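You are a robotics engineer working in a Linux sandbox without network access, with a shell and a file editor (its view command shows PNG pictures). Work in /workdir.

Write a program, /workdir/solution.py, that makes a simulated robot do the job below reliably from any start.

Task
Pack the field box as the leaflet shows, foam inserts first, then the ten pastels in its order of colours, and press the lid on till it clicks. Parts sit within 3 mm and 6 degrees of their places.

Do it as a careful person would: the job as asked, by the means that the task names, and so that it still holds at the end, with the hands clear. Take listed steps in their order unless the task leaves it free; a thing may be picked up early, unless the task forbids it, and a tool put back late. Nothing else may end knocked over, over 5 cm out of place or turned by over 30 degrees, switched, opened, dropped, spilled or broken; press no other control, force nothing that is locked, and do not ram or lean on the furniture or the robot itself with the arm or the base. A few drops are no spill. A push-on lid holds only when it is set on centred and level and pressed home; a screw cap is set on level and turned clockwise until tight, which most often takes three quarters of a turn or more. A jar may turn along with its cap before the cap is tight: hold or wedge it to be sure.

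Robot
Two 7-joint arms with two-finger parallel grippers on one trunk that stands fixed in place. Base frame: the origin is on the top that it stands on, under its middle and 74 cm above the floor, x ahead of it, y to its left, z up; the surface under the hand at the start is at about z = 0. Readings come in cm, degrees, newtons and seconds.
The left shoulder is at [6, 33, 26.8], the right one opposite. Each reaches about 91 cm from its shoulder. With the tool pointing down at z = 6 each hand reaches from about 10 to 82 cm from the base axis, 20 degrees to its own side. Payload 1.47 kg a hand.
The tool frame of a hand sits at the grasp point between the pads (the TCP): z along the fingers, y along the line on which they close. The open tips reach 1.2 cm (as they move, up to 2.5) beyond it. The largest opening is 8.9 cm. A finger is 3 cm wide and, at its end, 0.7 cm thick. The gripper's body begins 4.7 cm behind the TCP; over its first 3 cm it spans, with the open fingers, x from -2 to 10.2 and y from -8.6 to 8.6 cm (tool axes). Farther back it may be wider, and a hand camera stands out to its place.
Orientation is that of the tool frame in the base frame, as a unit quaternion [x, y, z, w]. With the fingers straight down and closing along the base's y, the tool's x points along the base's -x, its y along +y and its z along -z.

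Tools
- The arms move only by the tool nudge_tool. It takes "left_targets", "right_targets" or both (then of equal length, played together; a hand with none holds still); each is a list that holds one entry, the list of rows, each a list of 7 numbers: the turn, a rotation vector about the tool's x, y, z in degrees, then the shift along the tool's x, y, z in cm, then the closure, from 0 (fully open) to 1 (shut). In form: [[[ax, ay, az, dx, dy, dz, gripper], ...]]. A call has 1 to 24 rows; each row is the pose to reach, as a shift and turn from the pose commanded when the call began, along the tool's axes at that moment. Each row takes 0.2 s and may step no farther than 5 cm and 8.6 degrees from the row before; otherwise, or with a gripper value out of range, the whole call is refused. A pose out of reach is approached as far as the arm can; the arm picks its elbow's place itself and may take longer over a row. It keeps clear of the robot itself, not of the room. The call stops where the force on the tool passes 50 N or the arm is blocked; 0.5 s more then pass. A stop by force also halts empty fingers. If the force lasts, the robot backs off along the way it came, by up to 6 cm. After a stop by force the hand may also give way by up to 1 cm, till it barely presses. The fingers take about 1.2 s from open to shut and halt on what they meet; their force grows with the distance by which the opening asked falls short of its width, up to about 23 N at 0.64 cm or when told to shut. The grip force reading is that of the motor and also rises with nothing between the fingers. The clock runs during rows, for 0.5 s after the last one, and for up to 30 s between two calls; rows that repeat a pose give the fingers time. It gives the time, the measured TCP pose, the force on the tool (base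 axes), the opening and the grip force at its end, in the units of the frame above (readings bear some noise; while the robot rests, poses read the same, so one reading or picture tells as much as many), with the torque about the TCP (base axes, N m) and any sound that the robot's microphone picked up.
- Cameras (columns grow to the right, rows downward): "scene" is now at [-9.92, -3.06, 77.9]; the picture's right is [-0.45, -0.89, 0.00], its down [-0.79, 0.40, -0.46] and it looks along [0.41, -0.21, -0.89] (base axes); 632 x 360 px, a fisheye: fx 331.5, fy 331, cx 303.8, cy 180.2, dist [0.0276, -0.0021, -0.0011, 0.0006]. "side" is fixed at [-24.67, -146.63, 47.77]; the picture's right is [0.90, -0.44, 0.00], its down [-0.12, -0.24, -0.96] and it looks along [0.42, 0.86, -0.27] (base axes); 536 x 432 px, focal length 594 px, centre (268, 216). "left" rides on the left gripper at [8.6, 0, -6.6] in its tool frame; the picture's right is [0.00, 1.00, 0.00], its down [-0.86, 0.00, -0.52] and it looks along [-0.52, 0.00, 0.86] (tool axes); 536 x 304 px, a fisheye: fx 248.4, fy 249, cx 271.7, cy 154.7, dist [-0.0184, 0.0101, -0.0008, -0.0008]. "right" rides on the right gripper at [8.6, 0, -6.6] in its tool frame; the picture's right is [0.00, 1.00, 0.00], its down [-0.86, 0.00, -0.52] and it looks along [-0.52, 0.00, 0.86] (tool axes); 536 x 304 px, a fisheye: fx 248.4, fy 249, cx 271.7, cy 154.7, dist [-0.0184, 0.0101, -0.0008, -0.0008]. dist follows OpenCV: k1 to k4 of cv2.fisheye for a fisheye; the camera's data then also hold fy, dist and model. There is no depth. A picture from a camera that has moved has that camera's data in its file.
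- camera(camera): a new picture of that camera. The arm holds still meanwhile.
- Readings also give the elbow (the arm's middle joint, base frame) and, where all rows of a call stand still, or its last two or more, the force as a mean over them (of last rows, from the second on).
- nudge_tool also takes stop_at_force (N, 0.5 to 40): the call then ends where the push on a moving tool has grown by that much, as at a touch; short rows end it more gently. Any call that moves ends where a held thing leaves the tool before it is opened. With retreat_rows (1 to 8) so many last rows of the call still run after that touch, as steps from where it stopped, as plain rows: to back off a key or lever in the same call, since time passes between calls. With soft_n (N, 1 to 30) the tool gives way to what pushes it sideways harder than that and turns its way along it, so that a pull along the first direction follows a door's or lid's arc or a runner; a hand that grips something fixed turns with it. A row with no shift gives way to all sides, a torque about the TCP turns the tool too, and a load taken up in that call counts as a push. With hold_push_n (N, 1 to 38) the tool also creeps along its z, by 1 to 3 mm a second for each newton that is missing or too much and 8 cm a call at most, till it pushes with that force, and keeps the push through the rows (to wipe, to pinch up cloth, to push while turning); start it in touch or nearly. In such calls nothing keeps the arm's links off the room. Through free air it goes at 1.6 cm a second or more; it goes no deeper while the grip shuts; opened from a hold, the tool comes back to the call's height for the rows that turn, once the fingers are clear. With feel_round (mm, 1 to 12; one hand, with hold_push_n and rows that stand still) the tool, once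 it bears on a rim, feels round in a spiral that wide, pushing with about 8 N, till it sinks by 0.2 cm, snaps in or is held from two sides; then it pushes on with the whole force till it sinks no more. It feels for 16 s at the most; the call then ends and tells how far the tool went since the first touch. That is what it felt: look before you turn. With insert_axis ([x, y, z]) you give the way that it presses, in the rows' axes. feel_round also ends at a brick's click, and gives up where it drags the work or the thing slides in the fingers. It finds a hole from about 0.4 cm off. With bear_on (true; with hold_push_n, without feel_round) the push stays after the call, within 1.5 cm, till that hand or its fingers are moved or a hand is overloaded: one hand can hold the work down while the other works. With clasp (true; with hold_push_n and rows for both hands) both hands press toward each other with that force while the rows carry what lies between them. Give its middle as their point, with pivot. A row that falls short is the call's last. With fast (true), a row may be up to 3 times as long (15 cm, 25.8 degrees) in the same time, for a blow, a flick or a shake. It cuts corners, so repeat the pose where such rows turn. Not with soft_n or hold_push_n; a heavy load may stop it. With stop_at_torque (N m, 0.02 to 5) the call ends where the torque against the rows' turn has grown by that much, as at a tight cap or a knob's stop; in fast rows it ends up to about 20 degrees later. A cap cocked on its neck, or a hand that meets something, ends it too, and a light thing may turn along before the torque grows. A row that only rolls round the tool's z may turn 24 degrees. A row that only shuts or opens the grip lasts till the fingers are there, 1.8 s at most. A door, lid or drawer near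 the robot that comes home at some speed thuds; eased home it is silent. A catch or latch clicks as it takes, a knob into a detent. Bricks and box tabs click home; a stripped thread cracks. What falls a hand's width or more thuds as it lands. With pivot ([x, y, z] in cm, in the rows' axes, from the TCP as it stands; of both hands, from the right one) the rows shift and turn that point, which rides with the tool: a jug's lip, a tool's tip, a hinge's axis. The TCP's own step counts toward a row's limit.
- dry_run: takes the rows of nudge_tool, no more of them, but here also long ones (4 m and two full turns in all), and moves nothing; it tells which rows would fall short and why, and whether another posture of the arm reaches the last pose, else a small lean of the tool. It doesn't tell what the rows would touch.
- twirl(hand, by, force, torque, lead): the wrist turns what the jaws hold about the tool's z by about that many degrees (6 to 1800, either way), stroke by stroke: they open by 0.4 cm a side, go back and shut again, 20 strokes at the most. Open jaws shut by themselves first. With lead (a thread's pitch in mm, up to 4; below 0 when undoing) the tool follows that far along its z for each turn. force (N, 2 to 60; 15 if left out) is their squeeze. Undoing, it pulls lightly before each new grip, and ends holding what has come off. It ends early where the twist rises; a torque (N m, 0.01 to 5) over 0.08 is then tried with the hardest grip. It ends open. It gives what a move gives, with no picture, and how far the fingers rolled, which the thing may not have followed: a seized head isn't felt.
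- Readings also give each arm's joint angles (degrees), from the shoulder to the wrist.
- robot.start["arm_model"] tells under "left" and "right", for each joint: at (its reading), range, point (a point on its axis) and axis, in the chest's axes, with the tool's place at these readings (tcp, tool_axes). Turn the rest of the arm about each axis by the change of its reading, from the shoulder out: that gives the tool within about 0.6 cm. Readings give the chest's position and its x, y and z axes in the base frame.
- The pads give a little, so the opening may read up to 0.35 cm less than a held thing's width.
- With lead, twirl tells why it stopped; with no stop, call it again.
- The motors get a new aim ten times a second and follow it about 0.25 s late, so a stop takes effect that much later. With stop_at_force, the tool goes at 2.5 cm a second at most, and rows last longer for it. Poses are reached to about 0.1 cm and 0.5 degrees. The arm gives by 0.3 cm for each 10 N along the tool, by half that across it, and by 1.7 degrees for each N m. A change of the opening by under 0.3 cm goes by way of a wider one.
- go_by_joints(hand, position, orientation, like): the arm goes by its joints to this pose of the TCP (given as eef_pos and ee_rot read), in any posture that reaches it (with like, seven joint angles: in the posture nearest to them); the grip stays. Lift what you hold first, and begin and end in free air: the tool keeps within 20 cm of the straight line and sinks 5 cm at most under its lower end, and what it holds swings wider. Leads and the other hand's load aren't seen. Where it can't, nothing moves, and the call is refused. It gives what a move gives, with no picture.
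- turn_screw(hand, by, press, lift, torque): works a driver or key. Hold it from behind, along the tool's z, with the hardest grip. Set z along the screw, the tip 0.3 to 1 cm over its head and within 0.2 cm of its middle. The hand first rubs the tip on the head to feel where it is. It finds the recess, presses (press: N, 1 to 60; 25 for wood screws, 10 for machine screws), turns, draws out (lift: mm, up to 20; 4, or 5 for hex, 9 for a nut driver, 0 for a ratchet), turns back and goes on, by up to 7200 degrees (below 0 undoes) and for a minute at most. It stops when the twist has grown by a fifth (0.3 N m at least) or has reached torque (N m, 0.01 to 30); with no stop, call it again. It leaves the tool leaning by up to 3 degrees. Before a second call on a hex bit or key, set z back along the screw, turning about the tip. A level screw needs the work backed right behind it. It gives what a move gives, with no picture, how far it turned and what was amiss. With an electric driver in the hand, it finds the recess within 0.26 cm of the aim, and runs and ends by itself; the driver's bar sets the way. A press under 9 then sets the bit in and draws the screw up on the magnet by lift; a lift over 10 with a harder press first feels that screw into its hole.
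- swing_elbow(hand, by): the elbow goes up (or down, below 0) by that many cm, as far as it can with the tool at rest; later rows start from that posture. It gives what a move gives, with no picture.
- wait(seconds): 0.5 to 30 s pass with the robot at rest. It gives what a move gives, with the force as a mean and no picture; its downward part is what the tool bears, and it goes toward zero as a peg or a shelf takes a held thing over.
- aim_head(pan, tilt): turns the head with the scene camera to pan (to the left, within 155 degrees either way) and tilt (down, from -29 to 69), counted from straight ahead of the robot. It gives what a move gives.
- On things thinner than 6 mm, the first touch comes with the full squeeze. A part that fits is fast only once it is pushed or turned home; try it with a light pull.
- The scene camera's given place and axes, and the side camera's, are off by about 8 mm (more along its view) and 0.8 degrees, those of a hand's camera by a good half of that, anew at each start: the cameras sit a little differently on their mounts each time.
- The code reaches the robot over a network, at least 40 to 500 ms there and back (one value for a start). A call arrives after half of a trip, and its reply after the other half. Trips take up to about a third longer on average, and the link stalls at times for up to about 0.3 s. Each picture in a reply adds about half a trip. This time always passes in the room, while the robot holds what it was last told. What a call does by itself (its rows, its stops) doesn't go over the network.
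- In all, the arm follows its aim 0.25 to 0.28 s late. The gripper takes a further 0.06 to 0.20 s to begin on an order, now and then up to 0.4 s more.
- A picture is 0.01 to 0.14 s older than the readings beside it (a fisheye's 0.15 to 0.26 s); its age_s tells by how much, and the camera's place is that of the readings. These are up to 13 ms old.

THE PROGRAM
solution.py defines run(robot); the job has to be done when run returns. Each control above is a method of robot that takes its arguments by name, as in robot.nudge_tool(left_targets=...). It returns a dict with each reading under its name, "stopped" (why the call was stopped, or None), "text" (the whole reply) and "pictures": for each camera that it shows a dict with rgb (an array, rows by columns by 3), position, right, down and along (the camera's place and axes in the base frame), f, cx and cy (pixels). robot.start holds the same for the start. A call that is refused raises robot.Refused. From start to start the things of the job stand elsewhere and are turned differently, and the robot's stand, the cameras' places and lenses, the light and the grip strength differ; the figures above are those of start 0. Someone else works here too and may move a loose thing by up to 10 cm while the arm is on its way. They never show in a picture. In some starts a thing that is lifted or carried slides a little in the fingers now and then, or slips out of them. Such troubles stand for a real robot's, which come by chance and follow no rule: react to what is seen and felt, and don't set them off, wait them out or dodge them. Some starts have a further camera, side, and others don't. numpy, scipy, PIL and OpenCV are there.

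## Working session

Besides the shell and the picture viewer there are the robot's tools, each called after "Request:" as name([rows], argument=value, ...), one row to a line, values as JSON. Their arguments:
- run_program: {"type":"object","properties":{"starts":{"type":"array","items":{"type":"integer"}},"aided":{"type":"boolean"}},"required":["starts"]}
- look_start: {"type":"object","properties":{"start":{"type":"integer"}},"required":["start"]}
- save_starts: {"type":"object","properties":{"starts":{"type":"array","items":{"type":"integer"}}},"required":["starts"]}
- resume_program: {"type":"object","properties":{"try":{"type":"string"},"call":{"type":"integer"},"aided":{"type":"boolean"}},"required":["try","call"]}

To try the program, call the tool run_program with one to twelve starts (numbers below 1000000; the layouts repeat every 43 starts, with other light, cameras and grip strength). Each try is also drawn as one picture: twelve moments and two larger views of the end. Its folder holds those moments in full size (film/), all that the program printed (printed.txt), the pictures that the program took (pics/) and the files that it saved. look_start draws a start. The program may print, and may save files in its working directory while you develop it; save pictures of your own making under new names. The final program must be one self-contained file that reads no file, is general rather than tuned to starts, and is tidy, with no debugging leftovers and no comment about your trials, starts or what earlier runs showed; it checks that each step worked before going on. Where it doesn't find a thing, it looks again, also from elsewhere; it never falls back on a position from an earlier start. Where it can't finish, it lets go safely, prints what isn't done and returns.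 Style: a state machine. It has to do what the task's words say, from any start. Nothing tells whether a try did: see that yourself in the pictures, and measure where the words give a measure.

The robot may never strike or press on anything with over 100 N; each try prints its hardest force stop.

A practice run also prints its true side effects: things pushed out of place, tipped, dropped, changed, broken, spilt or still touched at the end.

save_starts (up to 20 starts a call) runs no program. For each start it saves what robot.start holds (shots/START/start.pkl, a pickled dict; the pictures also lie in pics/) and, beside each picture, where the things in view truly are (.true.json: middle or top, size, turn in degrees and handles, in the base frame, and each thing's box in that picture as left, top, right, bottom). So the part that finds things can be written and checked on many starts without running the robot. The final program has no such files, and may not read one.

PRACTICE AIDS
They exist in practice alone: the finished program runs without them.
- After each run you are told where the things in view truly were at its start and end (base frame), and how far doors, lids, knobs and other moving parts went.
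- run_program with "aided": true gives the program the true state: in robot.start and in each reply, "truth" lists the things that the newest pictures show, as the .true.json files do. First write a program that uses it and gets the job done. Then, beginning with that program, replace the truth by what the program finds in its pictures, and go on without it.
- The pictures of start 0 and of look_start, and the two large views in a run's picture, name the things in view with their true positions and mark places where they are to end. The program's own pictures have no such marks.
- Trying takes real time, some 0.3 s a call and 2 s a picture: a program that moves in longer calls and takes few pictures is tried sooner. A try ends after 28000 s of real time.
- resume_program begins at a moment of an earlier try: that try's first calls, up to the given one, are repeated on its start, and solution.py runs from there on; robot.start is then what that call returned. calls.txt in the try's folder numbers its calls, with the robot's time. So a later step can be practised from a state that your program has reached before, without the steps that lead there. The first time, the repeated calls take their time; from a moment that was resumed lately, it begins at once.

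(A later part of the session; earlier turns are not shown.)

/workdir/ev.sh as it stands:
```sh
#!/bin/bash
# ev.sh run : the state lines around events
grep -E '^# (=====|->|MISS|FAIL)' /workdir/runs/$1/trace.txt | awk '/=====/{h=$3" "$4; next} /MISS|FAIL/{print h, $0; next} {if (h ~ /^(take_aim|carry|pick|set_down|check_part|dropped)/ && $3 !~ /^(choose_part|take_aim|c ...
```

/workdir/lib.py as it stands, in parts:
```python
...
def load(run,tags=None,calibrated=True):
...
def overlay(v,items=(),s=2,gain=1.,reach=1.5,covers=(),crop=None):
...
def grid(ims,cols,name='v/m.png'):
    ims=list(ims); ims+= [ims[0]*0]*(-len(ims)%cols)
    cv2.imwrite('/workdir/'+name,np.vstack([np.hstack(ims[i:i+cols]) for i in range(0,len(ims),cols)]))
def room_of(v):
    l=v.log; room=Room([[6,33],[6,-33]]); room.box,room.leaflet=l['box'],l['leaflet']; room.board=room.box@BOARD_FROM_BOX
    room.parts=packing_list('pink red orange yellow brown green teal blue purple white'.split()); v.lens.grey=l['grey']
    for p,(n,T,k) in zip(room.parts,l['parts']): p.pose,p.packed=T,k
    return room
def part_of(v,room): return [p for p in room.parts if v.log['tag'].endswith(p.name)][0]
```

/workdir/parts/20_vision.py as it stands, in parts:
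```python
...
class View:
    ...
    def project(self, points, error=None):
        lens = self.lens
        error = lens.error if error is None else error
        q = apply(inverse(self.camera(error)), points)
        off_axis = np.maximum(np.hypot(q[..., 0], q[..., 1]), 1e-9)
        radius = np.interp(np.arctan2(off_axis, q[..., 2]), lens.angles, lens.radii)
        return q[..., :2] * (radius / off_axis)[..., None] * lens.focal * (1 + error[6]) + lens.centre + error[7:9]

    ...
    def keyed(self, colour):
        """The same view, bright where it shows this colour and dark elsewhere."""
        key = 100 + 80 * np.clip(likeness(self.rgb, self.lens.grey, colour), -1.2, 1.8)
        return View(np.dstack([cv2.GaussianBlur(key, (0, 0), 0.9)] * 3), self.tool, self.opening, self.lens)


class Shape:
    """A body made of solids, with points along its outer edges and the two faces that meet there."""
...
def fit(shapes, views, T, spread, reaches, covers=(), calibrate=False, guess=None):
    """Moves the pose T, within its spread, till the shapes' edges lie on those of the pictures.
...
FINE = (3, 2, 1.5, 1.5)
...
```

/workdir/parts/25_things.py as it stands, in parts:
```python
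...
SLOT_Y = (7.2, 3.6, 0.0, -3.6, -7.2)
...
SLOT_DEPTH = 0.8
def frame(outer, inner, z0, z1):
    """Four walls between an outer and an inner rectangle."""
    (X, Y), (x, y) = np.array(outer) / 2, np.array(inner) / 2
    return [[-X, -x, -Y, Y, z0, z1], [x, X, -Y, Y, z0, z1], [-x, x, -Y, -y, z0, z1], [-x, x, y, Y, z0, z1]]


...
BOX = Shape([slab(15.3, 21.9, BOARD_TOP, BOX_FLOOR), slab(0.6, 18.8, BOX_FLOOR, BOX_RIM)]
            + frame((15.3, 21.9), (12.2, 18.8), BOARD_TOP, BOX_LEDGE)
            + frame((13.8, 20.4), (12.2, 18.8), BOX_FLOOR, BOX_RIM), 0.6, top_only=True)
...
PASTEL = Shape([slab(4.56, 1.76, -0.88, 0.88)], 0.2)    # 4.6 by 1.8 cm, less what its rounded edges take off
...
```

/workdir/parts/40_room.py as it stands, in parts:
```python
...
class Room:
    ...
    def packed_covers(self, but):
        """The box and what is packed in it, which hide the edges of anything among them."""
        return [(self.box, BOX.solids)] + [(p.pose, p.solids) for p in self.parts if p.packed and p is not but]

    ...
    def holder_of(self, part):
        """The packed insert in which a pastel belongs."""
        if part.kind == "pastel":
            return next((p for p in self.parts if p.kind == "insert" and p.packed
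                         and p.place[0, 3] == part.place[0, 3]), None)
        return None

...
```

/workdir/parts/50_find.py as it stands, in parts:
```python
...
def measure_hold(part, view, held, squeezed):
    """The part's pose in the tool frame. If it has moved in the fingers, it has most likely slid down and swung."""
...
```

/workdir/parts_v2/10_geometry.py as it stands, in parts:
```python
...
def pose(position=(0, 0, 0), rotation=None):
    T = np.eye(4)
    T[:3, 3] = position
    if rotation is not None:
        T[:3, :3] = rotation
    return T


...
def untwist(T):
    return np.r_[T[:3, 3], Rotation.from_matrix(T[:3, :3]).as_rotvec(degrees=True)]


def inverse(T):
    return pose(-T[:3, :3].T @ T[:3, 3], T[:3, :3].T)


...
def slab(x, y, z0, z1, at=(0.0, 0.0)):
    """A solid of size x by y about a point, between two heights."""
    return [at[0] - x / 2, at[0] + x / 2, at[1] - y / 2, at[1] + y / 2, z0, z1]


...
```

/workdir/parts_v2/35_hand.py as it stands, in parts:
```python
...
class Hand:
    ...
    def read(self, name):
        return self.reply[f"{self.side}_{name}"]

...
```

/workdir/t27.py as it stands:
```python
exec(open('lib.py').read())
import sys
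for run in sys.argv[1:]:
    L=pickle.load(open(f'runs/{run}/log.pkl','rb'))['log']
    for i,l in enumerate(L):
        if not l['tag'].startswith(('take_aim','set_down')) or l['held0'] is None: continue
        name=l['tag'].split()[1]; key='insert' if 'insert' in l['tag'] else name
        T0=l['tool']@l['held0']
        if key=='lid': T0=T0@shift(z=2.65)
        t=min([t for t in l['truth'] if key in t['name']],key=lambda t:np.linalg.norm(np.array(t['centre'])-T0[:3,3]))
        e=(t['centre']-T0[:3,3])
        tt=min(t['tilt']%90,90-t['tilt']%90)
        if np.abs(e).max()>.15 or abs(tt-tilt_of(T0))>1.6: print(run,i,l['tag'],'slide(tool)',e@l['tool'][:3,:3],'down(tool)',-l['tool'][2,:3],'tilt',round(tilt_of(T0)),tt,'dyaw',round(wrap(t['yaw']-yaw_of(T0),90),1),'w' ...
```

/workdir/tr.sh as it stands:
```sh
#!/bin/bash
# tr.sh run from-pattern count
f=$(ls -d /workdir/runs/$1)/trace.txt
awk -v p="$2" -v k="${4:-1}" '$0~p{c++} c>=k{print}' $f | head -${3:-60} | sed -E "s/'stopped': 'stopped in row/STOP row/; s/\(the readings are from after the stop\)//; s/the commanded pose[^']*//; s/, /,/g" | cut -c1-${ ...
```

Request:
run_program(starts=[53,57,82,59,80,54], aided=true)

```text
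start 53: the program ran to its end; ended at 915 s after 555 calls; force stops 0; side effects: none; picture: runs/016_start53/film.png
truly, at the start (base frame, cm): foam insert middle [15.8, -0.5, 1.6], turned -76.0 degrees; foam insert middle [24.0, -26.3, 1.8], turned 96.0 degrees; green block pastel middle [37.7, -48.6, 1.9], turned 159.0 degrees; teal block pastel middle [21.1, -68.6, 0.9], turned 168.0 degrees; blue block pastel middle [14.6, -21.4, 0.9], turned -56.0 degrees; purple block pastel middle [19.2, -45.6, 1.9], turned 120.0 degrees; white block pastel middle [32.5, -55.7, 1.9], turned 28.0 degrees; pink block pastel middle [14.1, -39.1, 0.9], turned 159.0 degrees; red block pastel middle [39.3, -59.4, 1.9], turned 135.0 degrees; orange block pastel middle [38.6, -68.2, 0.9], turned 134.0 degrees; yellow block pastel middle [44.1, -45.7, 1.9], turned -150.0 degrees; brown block pastel middle [31.1, -65.0, 0.9], turned 102.0 degrees; acrylic lid middle [33.5, 6.3, 4.1], turned -178.0 degrees; leaflet middle [59.3, -23.5, 13.3], turned -88.0 degrees; field box middle [37.8, -25.0, 2.1], turned -90.0 degrees; packing work board middle [32.3, -25.0, 0.9], turned -90.0 degrees
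truly, at the end (base frame, cm): foam insert middle [34.4, -25.0, 2.4], turned -90.0 degrees; foam insert middle [40.9, -24.9, 2.4], turned 90.0 degrees; green block pastel middle [34.3, -17.7, 3.3], turned -90.0 degrees; teal block pastel middle [34.4, -21.4, 3.3], turned 90.0 degrees; blue block pastel middle [34.4, -25.0, 3.3], turned -90.0 degrees; purple block pastel middle [34.4, -28.7, 3.3], turned -90.0 degrees; white block pastel middle [34.4, -32.1, 3.3], turned 90.0 degrees; pink block pastel middle [40.9, -17.6, 3.3], turned 90.0 degrees; red block pastel middle [40.9, -21.2, 3.3], turned -90.0 degrees; orange block pastel middle [40.9, -24.9, 3.3], turned -90.0 degrees; yellow block pastel middle [40.8, -28.4, 3.3], turned 90.0 degrees; brown block pastel middle [40.8, -32.0, 3.3], turned 149.0 degrees; acrylic lid middle [37.7, -25.0, 4.9], turned 90.0 degrees; field box middle [37.7, -25.0, 2.1], turned -90.0 degrees; packing work board middle [32.3, -25.0, 0.9], turned -90.0 degrees; leaflet middle [59.3, -23.5, 13.3], turned -88.0 degrees
The box is packed and its lid has clicked home.
t 915.3 looks 77 misses 3 pink:pick>set_down brown:take_aim>carry teal:insert>withdraw teal:insert>withdraw blue:pick>look_again blue:pick>set_down purple:take_aim>carry purple:take_aim>carry purple:take_aim>carry purple:take_aim>carry purple:take_aim>carry purple:take_aim>carry purple:insert>withdraw purple:take_aim>set_down

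start 57: the program ran to its end; ended at 710 s after 432 calls; force stops 0; side effects: none; picture: runs/016_start57/film.png
truly, at the start (base frame, cm): foam insert middle [24.1, -15.1, 1.8], turned -39.0 degrees; foam insert middle [37.9, -39.5, 1.5], turned 54.0 degrees; green block pastel middle [61.3, -38.7, 1.9], turned 166.0 degrees; teal block pastel middle [43.6, -46.5, 0.9], turned -148.0 degrees; blue block pastel middle [74.5, -34.2, 1.9], turned -163.0 degrees; purple block pastel middle [62.9, -48.9, 1.9], turned -118.0 degrees; white block pastel middle [77.9, -55.5, 0.9], turned 140.0 degrees; pink block pastel middle [90.4, -48.2, 0.9], turned 48.0 degrees; red block pastel middle [85.7, -36.0, 0.9], turned 57.0 degrees; orange block pastel middle [33.5, -32.9, 1.5], turned 124.0 degrees; yellow block pastel middle [70.2, -65.4, 0.9], turned -70.0 degrees; brown block pastel middle [55.0, -47.4, 1.9], turned -125.0 degrees; acrylic lid middle [37.3, -4.4, 4.5], turned -45.0 degrees; field box middle [55.0, -22.8, 2.1], turned -45.0 degrees; packing work board middle [51.1, -26.7, 0.9], turned -45.0 degrees; leaflet middle [72.2, -9.2, 13.3], turned -45.0 degrees
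truly, at the end (base frame, cm): foam insert middle [52.7, -25.0, 2.4], turned -45.0 degrees; foam insert middle [57.3, -20.3, 2.4], turned 135.0 degrees; green block pastel middle [47.6, -19.9, 3.3], turned 135.0 degrees; teal block pastel middle [50.2, -22.5, 3.3], turned -45.0 degrees; blue block pastel middle [52.7, -24.9, 3.3], turned 135.0 degrees; purple block pastel middle [55.3, -27.5, 3.3], turned -45.0 degrees; white block pastel middle [57.8, -30.0, 3.3], turned 135.0 degrees; pink block pastel middle [52.2, -15.2, 3.3], turned 135.0 degrees; red block pastel middle [54.8, -17.8, 3.3], turned -134.0 degrees; orange block pastel middle [57.4, -20.3, 3.3], turned 136.0 degrees; yellow block pastel middle [59.9, -22.9, 3.3], turned -134.0 degrees; brown block pastel middle [62.5, -25.4, 3.3], turned -45.0 degrees; acrylic lid middle [55.1, -22.7, 4.9], turned -45.0 degrees; field box middle [55.1, -22.7, 2.1], turned -45.0 degrees; packing work board middle [51.1, -26.7, 0.9], turned -45.0 degrees; leaflet middle [72.2, -9.2, 13.3], turned -45.0 degrees
The box is packed and its lid has clicked home.
t 710.5 looks 56 misses 0 pink:pick>set_down red:pick>set_down

start 82: the program ran to its end; ended at 813 s after 446 calls; force stops 0; side effects: none; picture: runs/016_start82/film.png
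truly, at the start (base frame, cm): foam insert middle [21.0, -22.7, 1.4], turned 116.0 degrees; foam insert middle [41.0, -40.3, 1.6], turned 77.0 degrees; green block pastel middle [82.1, -56.4, 0.9], turned -179.0 degrees; teal block pastel middle [67.8, -62.3, 1.9], turned -71.0 degrees; blue block pastel middle [62.0, -37.3, 1.9], turned -2.0 degrees; purple block pastel middle [66.4, -41.5, 1.9], turned -94.0 degrees; white block pastel middle [68.9, -52.3, 1.9], turned 91.0 degrees; pink block pastel middle [78.8, -49.4, 1.9], turned 89.0 degrees; red block pastel middle [55.4, -50.9, 1.9], turned 24.0 degrees; orange block pastel middle [72.3, -30.2, 1.9], turned 141.0 degrees; yellow block pastel middle [55.4, -43.8, 1.9], turned 138.0 degrees; brown block pastel middle [73.3, -55.6, 1.9], turned 149.0 degrees; acrylic lid middle [37.3, -4.4, 4.5], turned -45.0 degrees; packing work board middle [51.1, -26.7, 0.9], turned -45.0 degrees; field box middle [55.0, -22.8, 2.1], turned -45.0 degrees; leaflet middle [69.8, -7.9, 13.3], turned -45.0 degrees
truly, at the end (base frame, cm): foam insert middle [57.2, -20.4, 2.4], turned 136.0 degrees; foam insert middle [52.8, -24.9, 2.4], turned 136.0 degrees; green block pastel middle [47.7, -19.9, 3.3], turned -45.0 degrees; teal block pastel middle [50.2, -22.4, 3.3], turned -44.0 degrees; blue block pastel middle [52.7, -24.9, 3.3], turned 136.0 degrees; purple block pastel middle [55.4, -27.4, 3.3], turned -44.0 degrees; white block pastel middle [58.0, -29.9, 3.3], turned 136.0 degrees; pink block pastel middle [52.1, -15.3, 3.3], turned 136.0 degrees; red block pastel middle [54.6, -17.9, 3.3], turned 136.0 degrees; orange block pastel middle [57.2, -20.5, 3.3], turned -44.0 degrees; yellow block pastel middle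 [59.8, -23.0, 3.3], turned -44.0 degrees; brown block pastel middle [62.4, -25.4, 3.3], turned 136.0 degrees; acrylic lid middle [55.0, -22.7, 4.9], turned -45.0 degrees; field box middle [55.0, -22.7, 2.1], turned -45.0 degrees; packing work board middle [51.1, -26.7, 0.9], turned -45.0 degrees; leaflet middle [69.8, -7.9, 13.3], turned -45.0 degrees
The box is packed and its lid has clicked home.
t 813.0 looks 54 misses 1 black:pick>set_down black:insert>withdraw green:pick>set_down

start 59: the program ran to its end; ended at 837 s after 498 calls; force stops 0; side effects: none; picture: runs/016_start59/film.png
truly, at the start (base frame, cm): foam insert middle [17.9, 11.7, 1.8], turned 15.0 degrees; foam insert middle [13.1, -15.4, 1.5], turned 169.0 degrees; green block pastel middle [33.8, -52.4, 0.9], turned -7.0 degrees; teal block pastel middle [27.7, -25.5, 1.9], turned -72.0 degrees; blue block pastel middle [16.3, -22.3, 1.6], turned -94.0 degrees; purple block pastel middle [48.2, -44.5, 1.6], turned 149.0 degrees; white block pastel middle [42.7, -36.1, 1.9], turned 45.0 degrees; pink block pastel middle [22.8, -52.9, 0.9], turned 35.0 degrees; red block pastel middle [42.7, -47.5, 1.9], turned 11.0 degrees; orange block pastel middle [33.6, -41.4, 1.9], turned 18.0 degrees; yellow block pastel middle [34.7, -25.0, 1.9], turned 65.0 degrees; brown block pastel middle [15.3, -8.3, 1.5], turned -78.0 degrees; acrylic lid middle [38.3, 15.5, 4.5], turned -90.0 degrees; leaflet middle [59.5, -15.7, 13.3], turned -90.0 degrees; field box middle [37.8, -10.0, 2.1], turned -90.0 degrees; packing work board middle [32.3, -10.0, 0.9], turned -90.0 degrees
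truly, at the end (base frame, cm): foam insert middle [34.6, -9.9, 2.4], turned 90.0 degrees; foam insert middle [41.1, -9.8, 2.4], turned 90.0 degrees; green block pastel middle [34.6, -2.6, 3.3], turned 91.0 degrees; teal block pastel middle [34.7, -6.2, 3.3], turned -90.0 degrees; blue block pastel middle [34.7, -9.8, 3.3], turned -90.0 degrees; purple block pastel middle [34.6, -13.5, 3.3], turned -90.0 degrees; white block pastel middle [34.7, -17.0, 3.3], turned 90.0 degrees; pink block pastel middle [41.1, -2.6, 3.3], turned 90.0 degrees; red block pastel middle [41.2, -6.2, 3.3], turned 90.0 degrees; orange block pastel middle [41.1, -9.8, 3.3], turned 91.0 degrees; yellow block pastel middle [41.1, -13.5, 3.3], turned 91.0 degrees; brown block pastel middle [41.1, -17.1, 3.3], turned -90.0 degrees; acrylic lid middle [37.8, -9.9, 4.9], turned 90.0 degrees; field box middle [37.8, -9.9, 2.1], turned -90.0 degrees; packing work board middle [32.3, -10.0, 0.9], turned -90.0 degrees; leaflet middle [59.5, -15.7, 13.3], turned -90.0 degrees
The box is packed and its lid has clicked home.
t 836.7 looks 60 misses 5 teal:insert>withdraw teal:insert>withdraw blue:take_aim>set_down purple:insert>withdraw purple:insert>withdraw purple:insert>withdraw

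start 80: the program ran to its end; ended at 928 s after 449 calls; force stops 0; side effects: none; picture: runs/016_start80/film.png
truly, at the start (base frame, cm): foam insert middle [18.9, 1.5, 1.5], turned -116.0 degrees; foam insert middle [27.8, -20.0, 1.8], turned -90.0 degrees; green block pastel middle [24.0, -54.8, 1.9], turned -69.0 degrees; teal block pastel middle [43.8, -62.5, 0.9], turned 80.0 degrees; blue block pastel middle [20.2, -22.6, 0.9], turned 66.0 degrees; purple block pastel middle [42.0, -56.3, 1.9], turned 72.0 degrees; white block pastel middle [32.2, -45.9, 1.9], turned -146.0 degrees; pink block pastel middle [31.6, -63.1, 0.9], turned -21.0 degrees; red block pastel middle [18.7, -35.2, 0.9], turned -105.0 degrees; orange block pastel middle [19.0, -31.4, 0.9], turned -88.0 degrees; yellow block pastel middle [49.7, -43.6, 1.9], turned -144.0 degrees; brown block pastel middle [26.0, -48.4, 1.9], turned -40.0 degrees; acrylic lid middle [41.3, 12.9, 4.1], turned 100.0 degrees; field box middle [42.8, -20.0, 2.1], turned -90.0 degrees; packing work board middle [37.3, -20.0, 0.9], turned -90.0 degrees; leaflet middle [63.9, -22.0, 13.3], turned -89.0 degrees
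truly, at the end (base frame, cm): foam insert middle [46.0, -19.7, 2.4], turned -90.0 degrees; foam insert middle [39.7, -19.9, 2.4], turned -90.0 degrees; green block pastel middle [39.6, -12.8, 3.3], turned -89.0 degrees; teal block pastel middle [39.7, -16.4, 3.3], turned -90.0 degrees; blue block pastel middle [39.7, -19.9, 3.3], turned 174.0 degrees; purple block pastel middle [39.8, -23.6, 3.3], turned 90.0 degrees; white block pastel middle [39.7, -27.2, 3.3], turned 91.0 degrees; pink block pastel middle [46.0, -12.5, 3.3], turned -90.0 degrees; red block pastel middle [46.0, -16.1, 3.3], turned -90.0 degrees; orange block pastel middle [46.0, -19.7, 3.3], turned -89.0 degrees; yellow block pastel middle [46.0, -23.3, 3.3], turned 90.0 degrees; brown block pastel middle [46.0, -26.9, 3.3], turned -89.0 degrees; acrylic lid middle [42.9, -19.8, 4.9], turned -90.0 degrees; field box middle [42.9, -19.8, 2.1], turned -90.0 degrees; packing work board middle [37.3, -20.0, 0.9], turned -90.0 degrees; leaflet middle [63.9, -22.0, 13.3], turned -89.0 degrees
The box is packed and its lid has clicked home.
t 927.2 looks 54 misses 1 red:pick>set_down orange:pick>set_down white:insert>withdraw

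start 54: the program ran to its end; ended at 890 s after 519 calls; force stops 0; side effects: none; picture: runs/016_start54/film.png
truly, at the start (base frame, cm): foam insert middle [16.0, 8.6, 1.6], turned 64.0 degrees; foam insert middle [16.1, -15.4, 1.5], turned -89.0 degrees; green block pastel middle [29.0, -62.8, 0.9], turned 98.0 degrees; teal block pastel middle [35.6, -37.2, 1.9], turned 133.0 degrees; blue block pastel middle [43.0, -59.4, 1.5], turned 3.0 degrees; purple block pastel middle [32.8, -57.8, 1.9], turned -25.0 degrees; white block pastel middle [47.0, -45.2, 1.9], turned -146.0 degrees; pink block pastel middle [44.3, -53.0, 1.9], turned -106.0 degrees; red block pastel middle [36.6, -47.3, 1.9], turned 30.0 degrees; orange block pastel middle [23.0, -34.5, 1.9], turned 171.0 degrees; yellow block pastel middle [16.5, -40.4, 1.6], turned 143.0 degrees; brown block pastel middle [37.8, -60.5, 1.4], turned 154.0 degrees; acrylic lid middle [32.3, 8.0, 4.1], turned 86.0 degrees; field box middle [37.8, -20.0, 2.1], turned -90.0 degrees; leaflet middle [58.8, -20.0, 13.3], turned -90.0 degrees; packing work board middle [32.3, -20.0, 0.9], turned -90.0 degrees
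truly, at the end (base frame, cm): foam insert middle [34.7, -19.9, 2.4], turned 90.0 degrees; foam insert middle [41.0, -20.0, 2.4], turned 90.0 degrees; green block pastel middle [34.7, -12.6, 3.3], turned -90.0 degrees; teal block pastel middle [34.7, -16.2, 3.3], turned -90.0 degrees; blue block pastel middle [34.8, -19.9, 3.3], turned -90.0 degrees; purple block pastel middle [34.7, -23.5, 3.3], turned -89.0 degrees; white block pastel middle [34.7, -27.1, 3.3], turned 91.0 degrees; pink block pastel middle [41.0, -12.8, 3.3], turned -90.0 degrees; red block pastel middle [40.9, -16.4, 3.3], turned -90.0 degrees; orange block pastel middle [40.9, -20.0, 3.3], turned -90.0 degrees; yellow block pastel middle [41.0, -23.7, 3.3], turned -89.0 degrees; brown block pastel middle [41.0, -27.3, 3.3], turned -89.0 degrees; acrylic lid middle [37.8, -20.0, 4.9], turned -90.0 degrees; field box middle [37.8, -20.0, 2.1], turned -90.0 degrees; packing work board middle [32.3, -20.0, 0.9], turned -90.0 degrees; leaflet middle [58.8, -20.0, 13.3], turned -90.0 degrees
The box is packed and its lid has clicked home.
t 889.6 looks 61 misses 3 black:pick>set_down black:carry>dropped black:dropped>look_again yellow:pick>set_down yellow:insert>withdraw brown:approach>look_again teal:insert>withdraw purple:insert>withdraw
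```

```bash
cd /workdir; for r in 016_start53 016_start59 016_start54 016_start82 016_start80; do echo == $r; W=210 ./ev.sh $r | grep -v -- '-> insert' ; done
```

```text
== 016_start53
pick pink -> set_down fits []
insert teal MISS at [0.04 -0.02] contact [-0.61 -0.68] next [-0.02 0.08]
insert teal MISS at [-0.02 0.09] contact [-0.02 1.71] next [-0.02 -0.06]
pick blue -> look_again fits []
pick blue -> set_down fits []
insert purple MISS at [-0.02 0. ] contact [1.37 -1.12] next [0. 0.1]
take_aim purple -> set_down fits [1. 0.97 0.17 1. ] held [-0.01 0.17 0.06 -1.69 -0.65 0.43] est [34.5 -28.5 21.34] true [[34.5,-28.4,21.4]]
== 016_start59
insert teal MISS at [-0.03 -0.07] contact [0.05 0.94] next [0.02 0.02]
insert teal MISS at [0.09 0.03] contact [1.01 0.13] next [-0.06 0.04]
take_aim blue -> set_down fits [1. 0.77 0.17 0.78] held [0. -0.58 0.28 -0.68 -0.2 0.1 ] est [34.56 -9.23 5.78] true [[34.6,-9.8,5.5]]
insert purple MISS at [-0.05 -0.03] contact [-0.98 -1. ] next [0.04 0.02]
insert purple MISS at [-0.06 0.02] contact [0.06 0.6 ] next [0.08 -0.06]
insert purple MISS at [0.03 -0.13] contact [-1. -0.82] next [0.06 0.02]
== 016_start54
pick back -> set_down fits []
carry back -> dropped fits []
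dropped back -> look_again fits []
pick yellow -> set_down fits []
insert yellow MISS at [-0.06 -0.01] contact [0.04 -0.97] next [0.02 0.08]
approach brown -> look_again fits [0.93 0.8 0.9 0.91] pose [37.96 -60.57 1.36] yaw 64.1 tilt 11.9 grasp w1.8 o3.4 dTrue lean 0 at [-0. -0.] q [-11.4 11. -36.3 124.3 17.4 57.3 56.8] true [([37.8,-60.5,0.9],156.0
insert teal MISS at [-0.01 0.02] contact [0.24 -0.52] next [0. 0.1]
insert purple MISS at [0.03 0.01] contact [-0.32 -0.24] next [-0.02 -0.02]
== 016_start82
pick back -> set_down fits []
insert back MISS at [0.13 -0.06] contact [0.1 0.01] next [-0.02 0. ]
pick green -> set_down fits []
== 016_start80
pick red -> set_down fits []
pick orange -> set_down fits []
insert white MISS at [0.01 0.05] contact [-0.97 -0.26] next [0.06 -0.04]
```

```bash
cd /workdir && python3 t22.py 016_start53 016_start59 016_start54 016_start57 016_start80 016_start82; python3 t27.py 016_start53 016_start59 016_start54 016_start57 016_start80 016_start82
```

```text
016_start53 32 part [ 0.   -0.04] place [0.   0.04] rel tool [-0.08  0.01] 
   x [-0.02 -0.02  0.   -0.02  0.04  0.12 -0.11 -0.09 -0.08  0.06  0.05 -0.12 -0.02  0.01 -0.13 -0.09 -0.14 -0.09 -0.07 -0.07 -0.06 -0.11 -0.11 -0.14 -0.13 -0.19 -0.21 -0.18
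 -0.18  0.12 -0.05 -0.11] 
   y [-0.   -0.06  0.09  0.09  0.09  0.05  0.09  0.07  0.1   0.05  0.11  0.04  0.07  0.06  0.    0.01 -0.02 -0.07 -0.   -0.    0.04 -0.08 -0.11 -0.06  0.01  0.   -0.07  0.01
 -0.02 -0.12 -0.06  0.06]
016_start59 18 part [ 0.02 -0.02] place [0.03 0.05] rel tool [0.   0.06] 
   x [-0.06  0.02 -0.18 -0.02 -0.    0.11  0.1   0.   -0.24 -0.18 -0.11  0.03  0.11  0.13  0.01 -0.06  0.01  0.05] 
   y [ 0.06  0.1   0.05  0.08  0.06 -0.01  0.05  0.06  0.06  0.07  0.07  0.02  0.1   0.15  0.08  0.1   0.1  -0.02]
016_start54 16 part [ 0.01 -0.  ] place [-0.01  0.04] rel tool [-0.    0.04] 
   x [-0.02  0.13 -0.1   0.02 -0.03  0.12  0.1   0.11 -0.13 -0.08 -0.05 -0.09 -0.06  0.02  0.09  0.01] 
   y [-0.1   0.06  0.05  0.02  0.12  0.03  0.08  0.03  0.02  0.04  0.02  0.08  0.07  0.05  0.02  0.04]
016_start57 13 part [-0.03  0.03] place [-0.02  0.08] rel tool [-0.02  0.06] 
   x [-0.02 -0.05 -0.09 -0.18 -0.17 -0.05 -0.01 -0.01  0.02 -0.04 -0.01  0.08  0.06] 
   y [ 0.05  0.06  0.06  0.1   0.06 -0.01 -0.    0.08  0.09  0.02  0.08  0.1  -0.06]
016_start80 14 part [-0.04 -0.03] place [-0.04  0.04] rel tool [0.02 0.05] 
   x [ 0.03 -0.03  0.01 -0.07  0.1   0.19  0.14  0.12 -0.04  0.02 -0.11  0.16  0.08 -0.14] 
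   y [ 0.06  0.03  0.12  0.09  0.09 -0.02  0.09  0.02  0.08  0.11  0.02  0.02  0.05 -0.04]
016_start82 14 part [-0.02 -0.02] place [-0.04  0.02] rel tool [-0.01  0.03] 
   x [-0.09  0.01 -0.1  -0.06  0.04 -0.03  0.03 -0.04 -0.04 -0.04  0.01  0.03  0.    0.05] 
   y [ 0.01  0.02  0.11  0.07  0.08 -0.02  0.05 -0.03  0.02  0.07  0.1  -0.02  0.01  0.03]
016_start53 33 take_aim brown pastel slide(tool) [ 0.09 -0.03  0.01] down(tool) [ 0.31 -0.    0.95] tilt 0 3 dyaw 2.1 w 4.61
016_start53 49 take_aim blue pastel slide(tool) [-0.02  0.02  0.18] down(tool) [0.01 0.   1.  ] tilt 0 1 dyaw 0.5 w 1.79
016_start53 61 take_aim purple pastel slide(tool) [ 0.13 -0.01  0.02] down(tool) [ 0.29 -0.01  0.96] tilt 0 2 dyaw 0.8 w 4.62
016_start53 64 take_aim purple pastel slide(tool) [ 0.07  0.03 -0.05] down(tool) [ 0.29 -0.01  0.96] tilt 0 2 dyaw 0.8 w 4.62
016_start53 65 take_aim purple pastel slide(tool) [ 0.09 -0.02  0.02] down(tool) [ 0.29 -0.01  0.96] tilt 0 2 dyaw 0.8 w 4.58
016_start53 66 take_aim purple pastel slide(tool) [ 0.06  0.01 -0.08] down(tool) [ 0.29 -0.01  0.96] tilt 0 2 dyaw 0.8 w 4.58
016_start53 67 set_down purple pastel slide(tool) [ 0.14 -0.06  0.19] down(tool) [ 0.29 -0.01  0.96] tilt 0 2 dyaw -0.3 w 4.58
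016_start59 41 set_down blue pastel slide(tool) [-0.51 -0.05  0.36] down(tool) [ 0.27 -0.    0.96] tilt 0 1 dyaw 0.3 w 4.62
016_start59 47 take_aim purple pastel slide(tool) [-0.04 -0.03  0.03] down(tool) [ 0.26 -0.    0.97] tilt 0 4 dyaw -0.5 w 1.86
016_start59 48 take_aim purple pastel slide(tool) [ 0.03 -0.09  0.06] down(tool) [ 0.25 -0.    0.97] tilt 0 4 dyaw -0.6 w 1.86
016_start59 49 take_aim purple pastel slide(tool) [-0.07 -0.05 -0.  ] down(tool) [ 0.25 -0.    0.97] tilt 0 4 dyaw -0.5 w 1.86
016_start59 50 take_aim purple pastel slide(tool) [ 0.01 -0.01  0.04] down(tool) [ 0.25 -0.01  0.97] tilt 0 3 dyaw -1.3 w 1.86
016_start54 15 take_aim back foam insert slide(tool) [-0.01  0.04  0.39] down(tool) [-0.  0.  1.] tilt 0 1 dyaw -0.5 w 5.24
016_start54 30 set_down yellow pastel slide(tool) [ 0.02 -0.02 -0.03] down(tool) [-0.71 -0.    0.7 ] tilt 0 2 dyaw -1.3 w 4.59
016_start57 28 take_aim orange pastel slide(tool) [0.06 0.02 0.01] down(tool) [0.26 0.   0.97] tilt 0 2 dyaw 0.6 w 1.82
016_start57 55 take_aim lid slide(tool) [-0.08  0.04  0.23] down(tool) [-0.  0.  1.] tilt 0 0 dyaw -0.4 w 1.42
016_start80 49 take_aim white pastel slide(tool) [ 0.02 -0.05  0.07] down(tool) [ 0.06 -0.    1.  ] tilt 0 4 dyaw -0.3 w 1.79
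```

```bash
cd /workdir && ./tr.sh 016_start53 '===== take_aim purple' 14; ./tr.sh 016_start53 '===== pick blue' 12; cat > t30.py <<'E'
exec(open('lib.py').read())
import sys
ims=[]
for a in sys.argv[1:]:
    run,i=a.split(':'); v=load(run,[int(i)])[0]; room=room_of(v); p=part_of(v,room); l=v.log
    held=l['held'] if l['held'] is not None else l['held0']
    cov=[(v.tool@held,p.opaque)]+[(q.pose,q.solids) for q in room.parts if q.packed]
    print(a,[round(fit([BOX],[v],room.box,[0.15, 0.15, 0.01, 0.02, 0.02, 0.4],(4,)+FINE,cov)[1],2)])
    ims.append(overlay(v,[(BOX,room.box),(p.shapes[0],v.tool@held)],1.5,gain=1.3,covers=cov[1:]))
grid(ims,2)
E
python3 t30.py 016_start53:52 016_start53:53 016_start59:40 016_start53:32
```

```text
# ===== take_aim purple pastel
405 look #52 take_aim purple pastel
406 695.4 nudge  p[34.51,-27.91,23.95] f[0.1,0.1,-0.7] w4.62 m[-0.02,0.02,-0.02] 
408 look #53 take_aim purple pastel
# -> carry cpu 1.6 fits [1.   1.   0.08 1.  ] held [ 0.    0.07  0.09 -0.68 -0.52  0.3 ] est [ 34.53 -28.59  21.48] true [[34.5,-28.6,21.5]]
# ===== carry purple pastel
409 699.8 nudge  p[34.41,-27.75,7.86] f[0.4,-0.4,0.1] w4.62 m[-0.01,0.06,0.02] 
# -> take_aim cpu 0.3 fits []
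# ===== take_aim purple pastel
411 look #54 take_aim purple pastel
412 703.7 nudge  p[34.54,-27.75,23.9] f[-0.3,-0.7,-0.6] w4.62 m[0.03,-0.01,-0.01] 
414 look #55 take_aim purple pastel
# -> carry cpu 1.7 fits [1.   0.98 0.08 1.  ] held [ 0.    0.09  0.08 -1.12 -0.74  0.44] est [ 34.58 -28.52  21.47] true [[34.6,-28.5,21.4]]
# ===== carry purple pastel
# ===== pick blue pastel
347 593.0 nudge {'stop_at_force': 6} p[16.58,-20.06,5.35] f[-1.0,-0.1,-0.1] w3.39 m[0.02,0.03,0.01] 
348 595.7 nudge {'stop_at_force': 4} p[15.8,-20.55,3.75] f[-1.0,0.2,0.2] w3.39 m[0.0,0.01,0.0] {'stopped': "stopped in row 10 (right hand): the force on the tool changed by as much as was asked; the comman
349 596.7 nudge  p[19.06,-18.45,10.04] f[-0.2,0.0,0.1] w3.39 m[-0.01,-0.02,-0.01] 
# -> look_again cpu 0.0 fits []
# ===== look_again blue pastel
350 599.5 nudge  p[21.08,-21.45,19.0] f[-0.2,-0.9,-0.4] w8.85 m[0.02,0.01,-0.01] 
352 look #45 look_again blue pastel
# -> choose_part cpu 1.9 fits [0.32 0.2  0.3  0.13]
# ===== choose_part blue pastel
# -> approach cpu 0.0 fits []
# ===== approach blue pastel
016_start53:52 [np.float64(0.51)]
016_start53:53 [np.float64(1.0)]
016_start59:40 [np.float64(0.76)]
016_start53:32 [np.float64(0.79)]
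```

View /workdir/v/m.png

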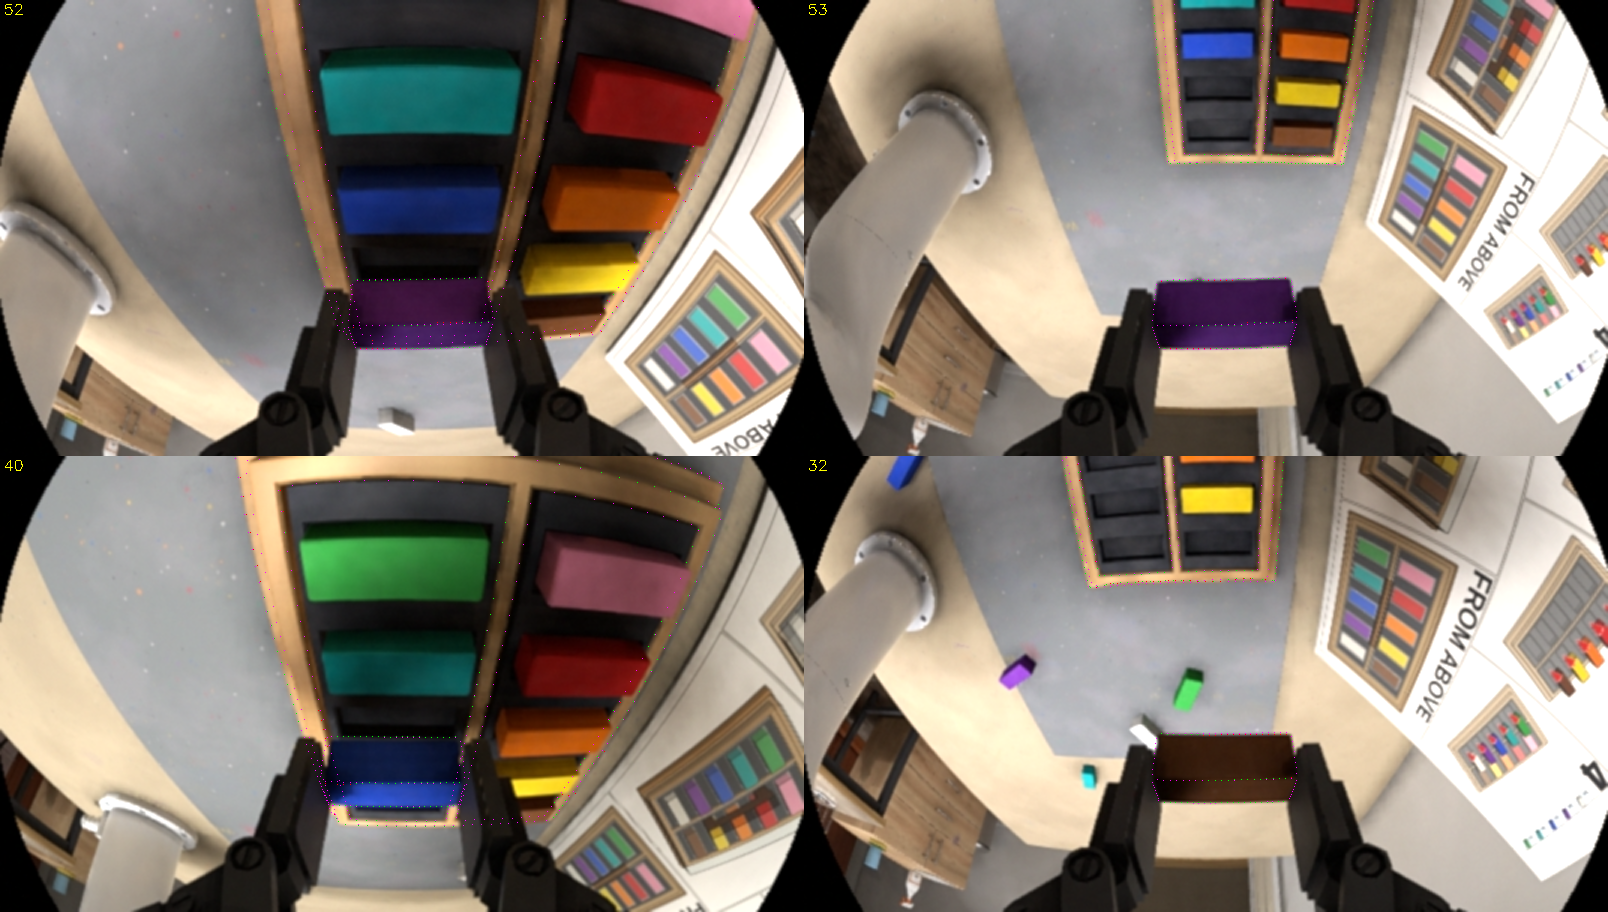

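```bash
cd /workdir && cat > t28.py <<'E'
exec(open('lib.py').read())
import sys
ims=[]
_fit=fit
def fit(shapes,*a,**k):
    r=_fit(shapes,*a,**k)
    if not shapes[0].outline_only: print('   ',round(r[1],2),untwist(inverse(a[1])@r[0]))
    return r
for a in sys.argv[1:]:
    run,i=a.split(':'); v=load(run,[int(i)])[0]; T=v.tool@v.log['held0']; room=room_of(v); p=part_of(v,room); print(a)
    measure_hold(p,v,v.log['held0'],np.abs(inverse(v.log['held0'])[:3,1])>0.7)
    c=v.project(T[None,:3,3])[0]; crop=(int(c[0])-62,int(c[1])-50,int(c[0])+62,int(c[1])+50)
    ims.append(overlay(v,[(PASTEL,T)],4,gain=1.8,crop=crop,reach=3))
    k=v.keyed(p.colour); ims.append(overlay(k,[(p.outline,T)],4,crop=crop,reach=5))
grid(ims,4)
E
python3 t28.py 016_start59:40 016_start53:58 016_start59:47 016_start80:49
```

```text
016_start59:40
    0.72 [-0.   -0.    0.03  0.26 -0.31  0.19]
    0.72 [-0.   -0.01  0.04  0.71 -0.28  0.17]
    0.72 [-0.   -0.01  0.04  0.71 -0.28  0.17]
    0.95 [ 0.   -0.58  0.32 -0.65 -0.2   0.1 ]
    0.95 [ 0.   -0.59  0.33 -0.68 -0.22  0.11]
    0.95 [ 0.   -0.58  0.32 -0.65 -0.2   0.1 ]
016_start53:58
    0.96 [-0.01  0.01 -0.01 -0.03  0.04 -0.02]
    0.96 [-0.01  0.02 -0.02 -0.06  0.04 -0.02]
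    0.96 [-0.01  0.02 -0.02 -0.06  0.04 -0.02]
    0.94 [-0.02  0.14 -0.08  0.2   0.06 -0.02]
    0.94 [-0.02  0.14 -0.08  0.2   0.06 -0.02]
    0.94 [-0.02  0.14 -0.08  0.2   0.06 -0.02]
016_start59:47
    0.84 [-0.   -0.01 -0.   -0.15 -0.31  0.1 ]
    0.86 [ 0.   -0.01 -0.   -0.16 -1.43  0.11]
    0.86 [ 0.   -0.01 -0.   -0.16 -1.43  0.11]
    0.83 [ 0.06 -0.01 -0.04 -0.15 -1.82  0.13]
    0.83 [ 0.06 -0.01 -0.04 -0.16 -1.79  0.12]
    0.83 [ 0.06 -0.01 -0.04 -0.15 -1.81  0.13]
016_start80:49
    0.83 [-0.   -0.    0.    0.03 -0.12  0.02]
    0.83 [-0.   -0.    0.    0.03 -0.48  0.03]
    0.83 [-0.   -0.    0.    0.03 -0.48  0.03]
    0.83 [ 0.01 -0.    0.01  0.04 -0.61  0.03]
    0.83 [ 0.01 -0.    0.01  0.04 -0.61  0.03]
    0.83 [ 0.01 -0.    0.01  0.04 -0.61  0.03]
```

View /workdir/v/m.png

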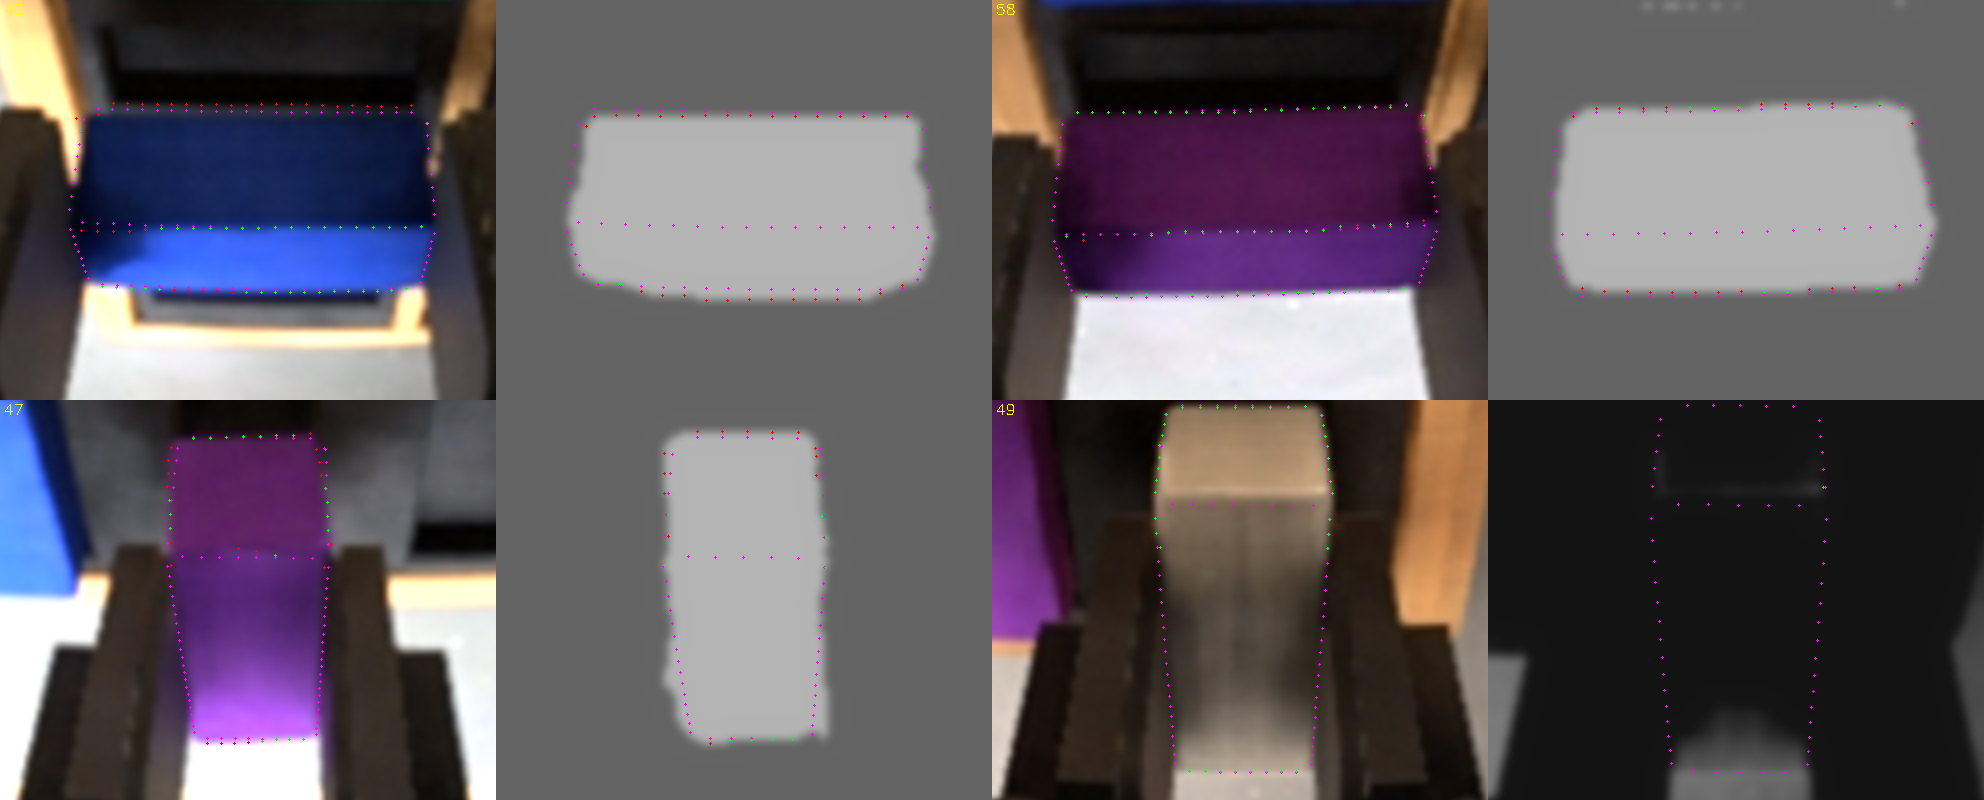

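```bash
cd /workdir && cat > t31.py <<'E'
exec(open('lib.py').read())
import sys
V=[]
for run in sys.argv[1:]:
    for v in load(run,['take_aim']):
        l=v.log
        if 'pastel' not in l['tag'] or l['held'] is None or v.tool[2,3]>12: continue
        v.room=room_of(v); v.p=part_of(v,v.room); v.run=run; V.append(v)
def solids(hw,hl):
    ends = [-9.3] + sorted(y + side for y in SLOT_Y for side in (-hw, hw)) + [9.3]
    ribs = [[-hl, hl, a, b, -0.8, 0.8] for a, b in zip(ends[0::2], ends[1::2])]
    return [slab(5.6, 18.6, -0.8, 0.8 - SLOT_DEPTH)] + frame((5.6, 18.6), (2*hl, 0), -0.8, 0.8)[:2] + ribs
def err(v,T,t): return ((T[:3,3]-t['centre'])@v.room.box[:3,:3])[:2]
B=np.array([err(v,v.room.box,[t for t in v.log['truth'] if 'field box' in t['name']][0]) for v in V]); print('box',B.mean(0),B.std(0))
for hw,hl in ((1,2.4),(.95,2.35),(.9,2.3),(1.05,2.45)):
    S=Shape(solids(hw,hl), 0.25, top_only=True, within=(2.6, 9)); E=[]
    for v in V:
        ins=v.room.holder_of(v.p); t=min([t for t in v.log['truth'] if 'insert' in t['name']],key=lambda t:np.linalg.norm(ins.pose[:2,3]-t['centre'][:2]))
        T,m=fit([S],[v],ins.pose,[.07,.07,.01,.02,.02,.2],FINE,[(v.tool@v.log['held'],v.p.opaque)]+v.room.packed_covers(ins))
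        E.append(np.r_[err(v,T,t),m,v.p.place[1,3],v.tool[:3,0]@v.room.box[:3,0]])
    E=np.array(E); print(hw,E[:,:3].mean(0),E[:,:2].std(0),'by slot y',np.array([E[np.abs(E[:,3]-y)<.1,1].mean() for y in SLOT_Y]),'cam back/front x',E[E[:,4]>.5,:2].mean(0),E[E[:,4]<-.5,:2].mean(0),(E[:,4]>.5).sum())
E
python3 t31.py 016_start53 016_start59 016_start54 016_start57 016_start80 016_start82 015_start20 015_start26 015_start41
```

```text
box [-0.03  0.01] [0.05 0.06]
1 [-0.03  0.05  0.72] [0.09 0.05] by slot y [0.06 0.06 0.04 0.04 0.03] cam back/front x [-0.03  0.05] [nan nan] 107
0.95 [-0.04  0.01  0.68] [0.08 0.05] by slot y [0.01 0.01 0.   0.   0.02] cam back/front x [-0.05  0.01] [nan nan] 107
0.9 [-0.05 -0.02  0.65] [0.08 0.06] by slot y [-0.03 -0.03 -0.04 -0.03  0.02] cam back/front x [-0.06 -0.03] [nan nan] 107
1.05 [-0.01  0.08  0.73] [0.09 0.06] by slot y [0.1  0.11 0.08 0.06 0.03] cam back/front x [-0.01  0.08] [nan nan] 107/workdir/t31.py:21: RuntimeWarning: Mean of empty slice.
  E=np.array(E); print(hw,E[:,:3].mean(0),E[:,:2].std(0),'by slot y',np.array([E[np.abs(E[:,3]-y)<.1,1].mean() for y in SLOT_Y]),'cam back/front x',E[E[:,4]>.5,:2].mean(0),E[E[:,4]<-.5,:2].mean(0),(E[:,4]>.5).sum())
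numpy/_core/_methods.py:136: RuntimeWarning: invalid value encountered in divide
  ret = um.true_divide(
```

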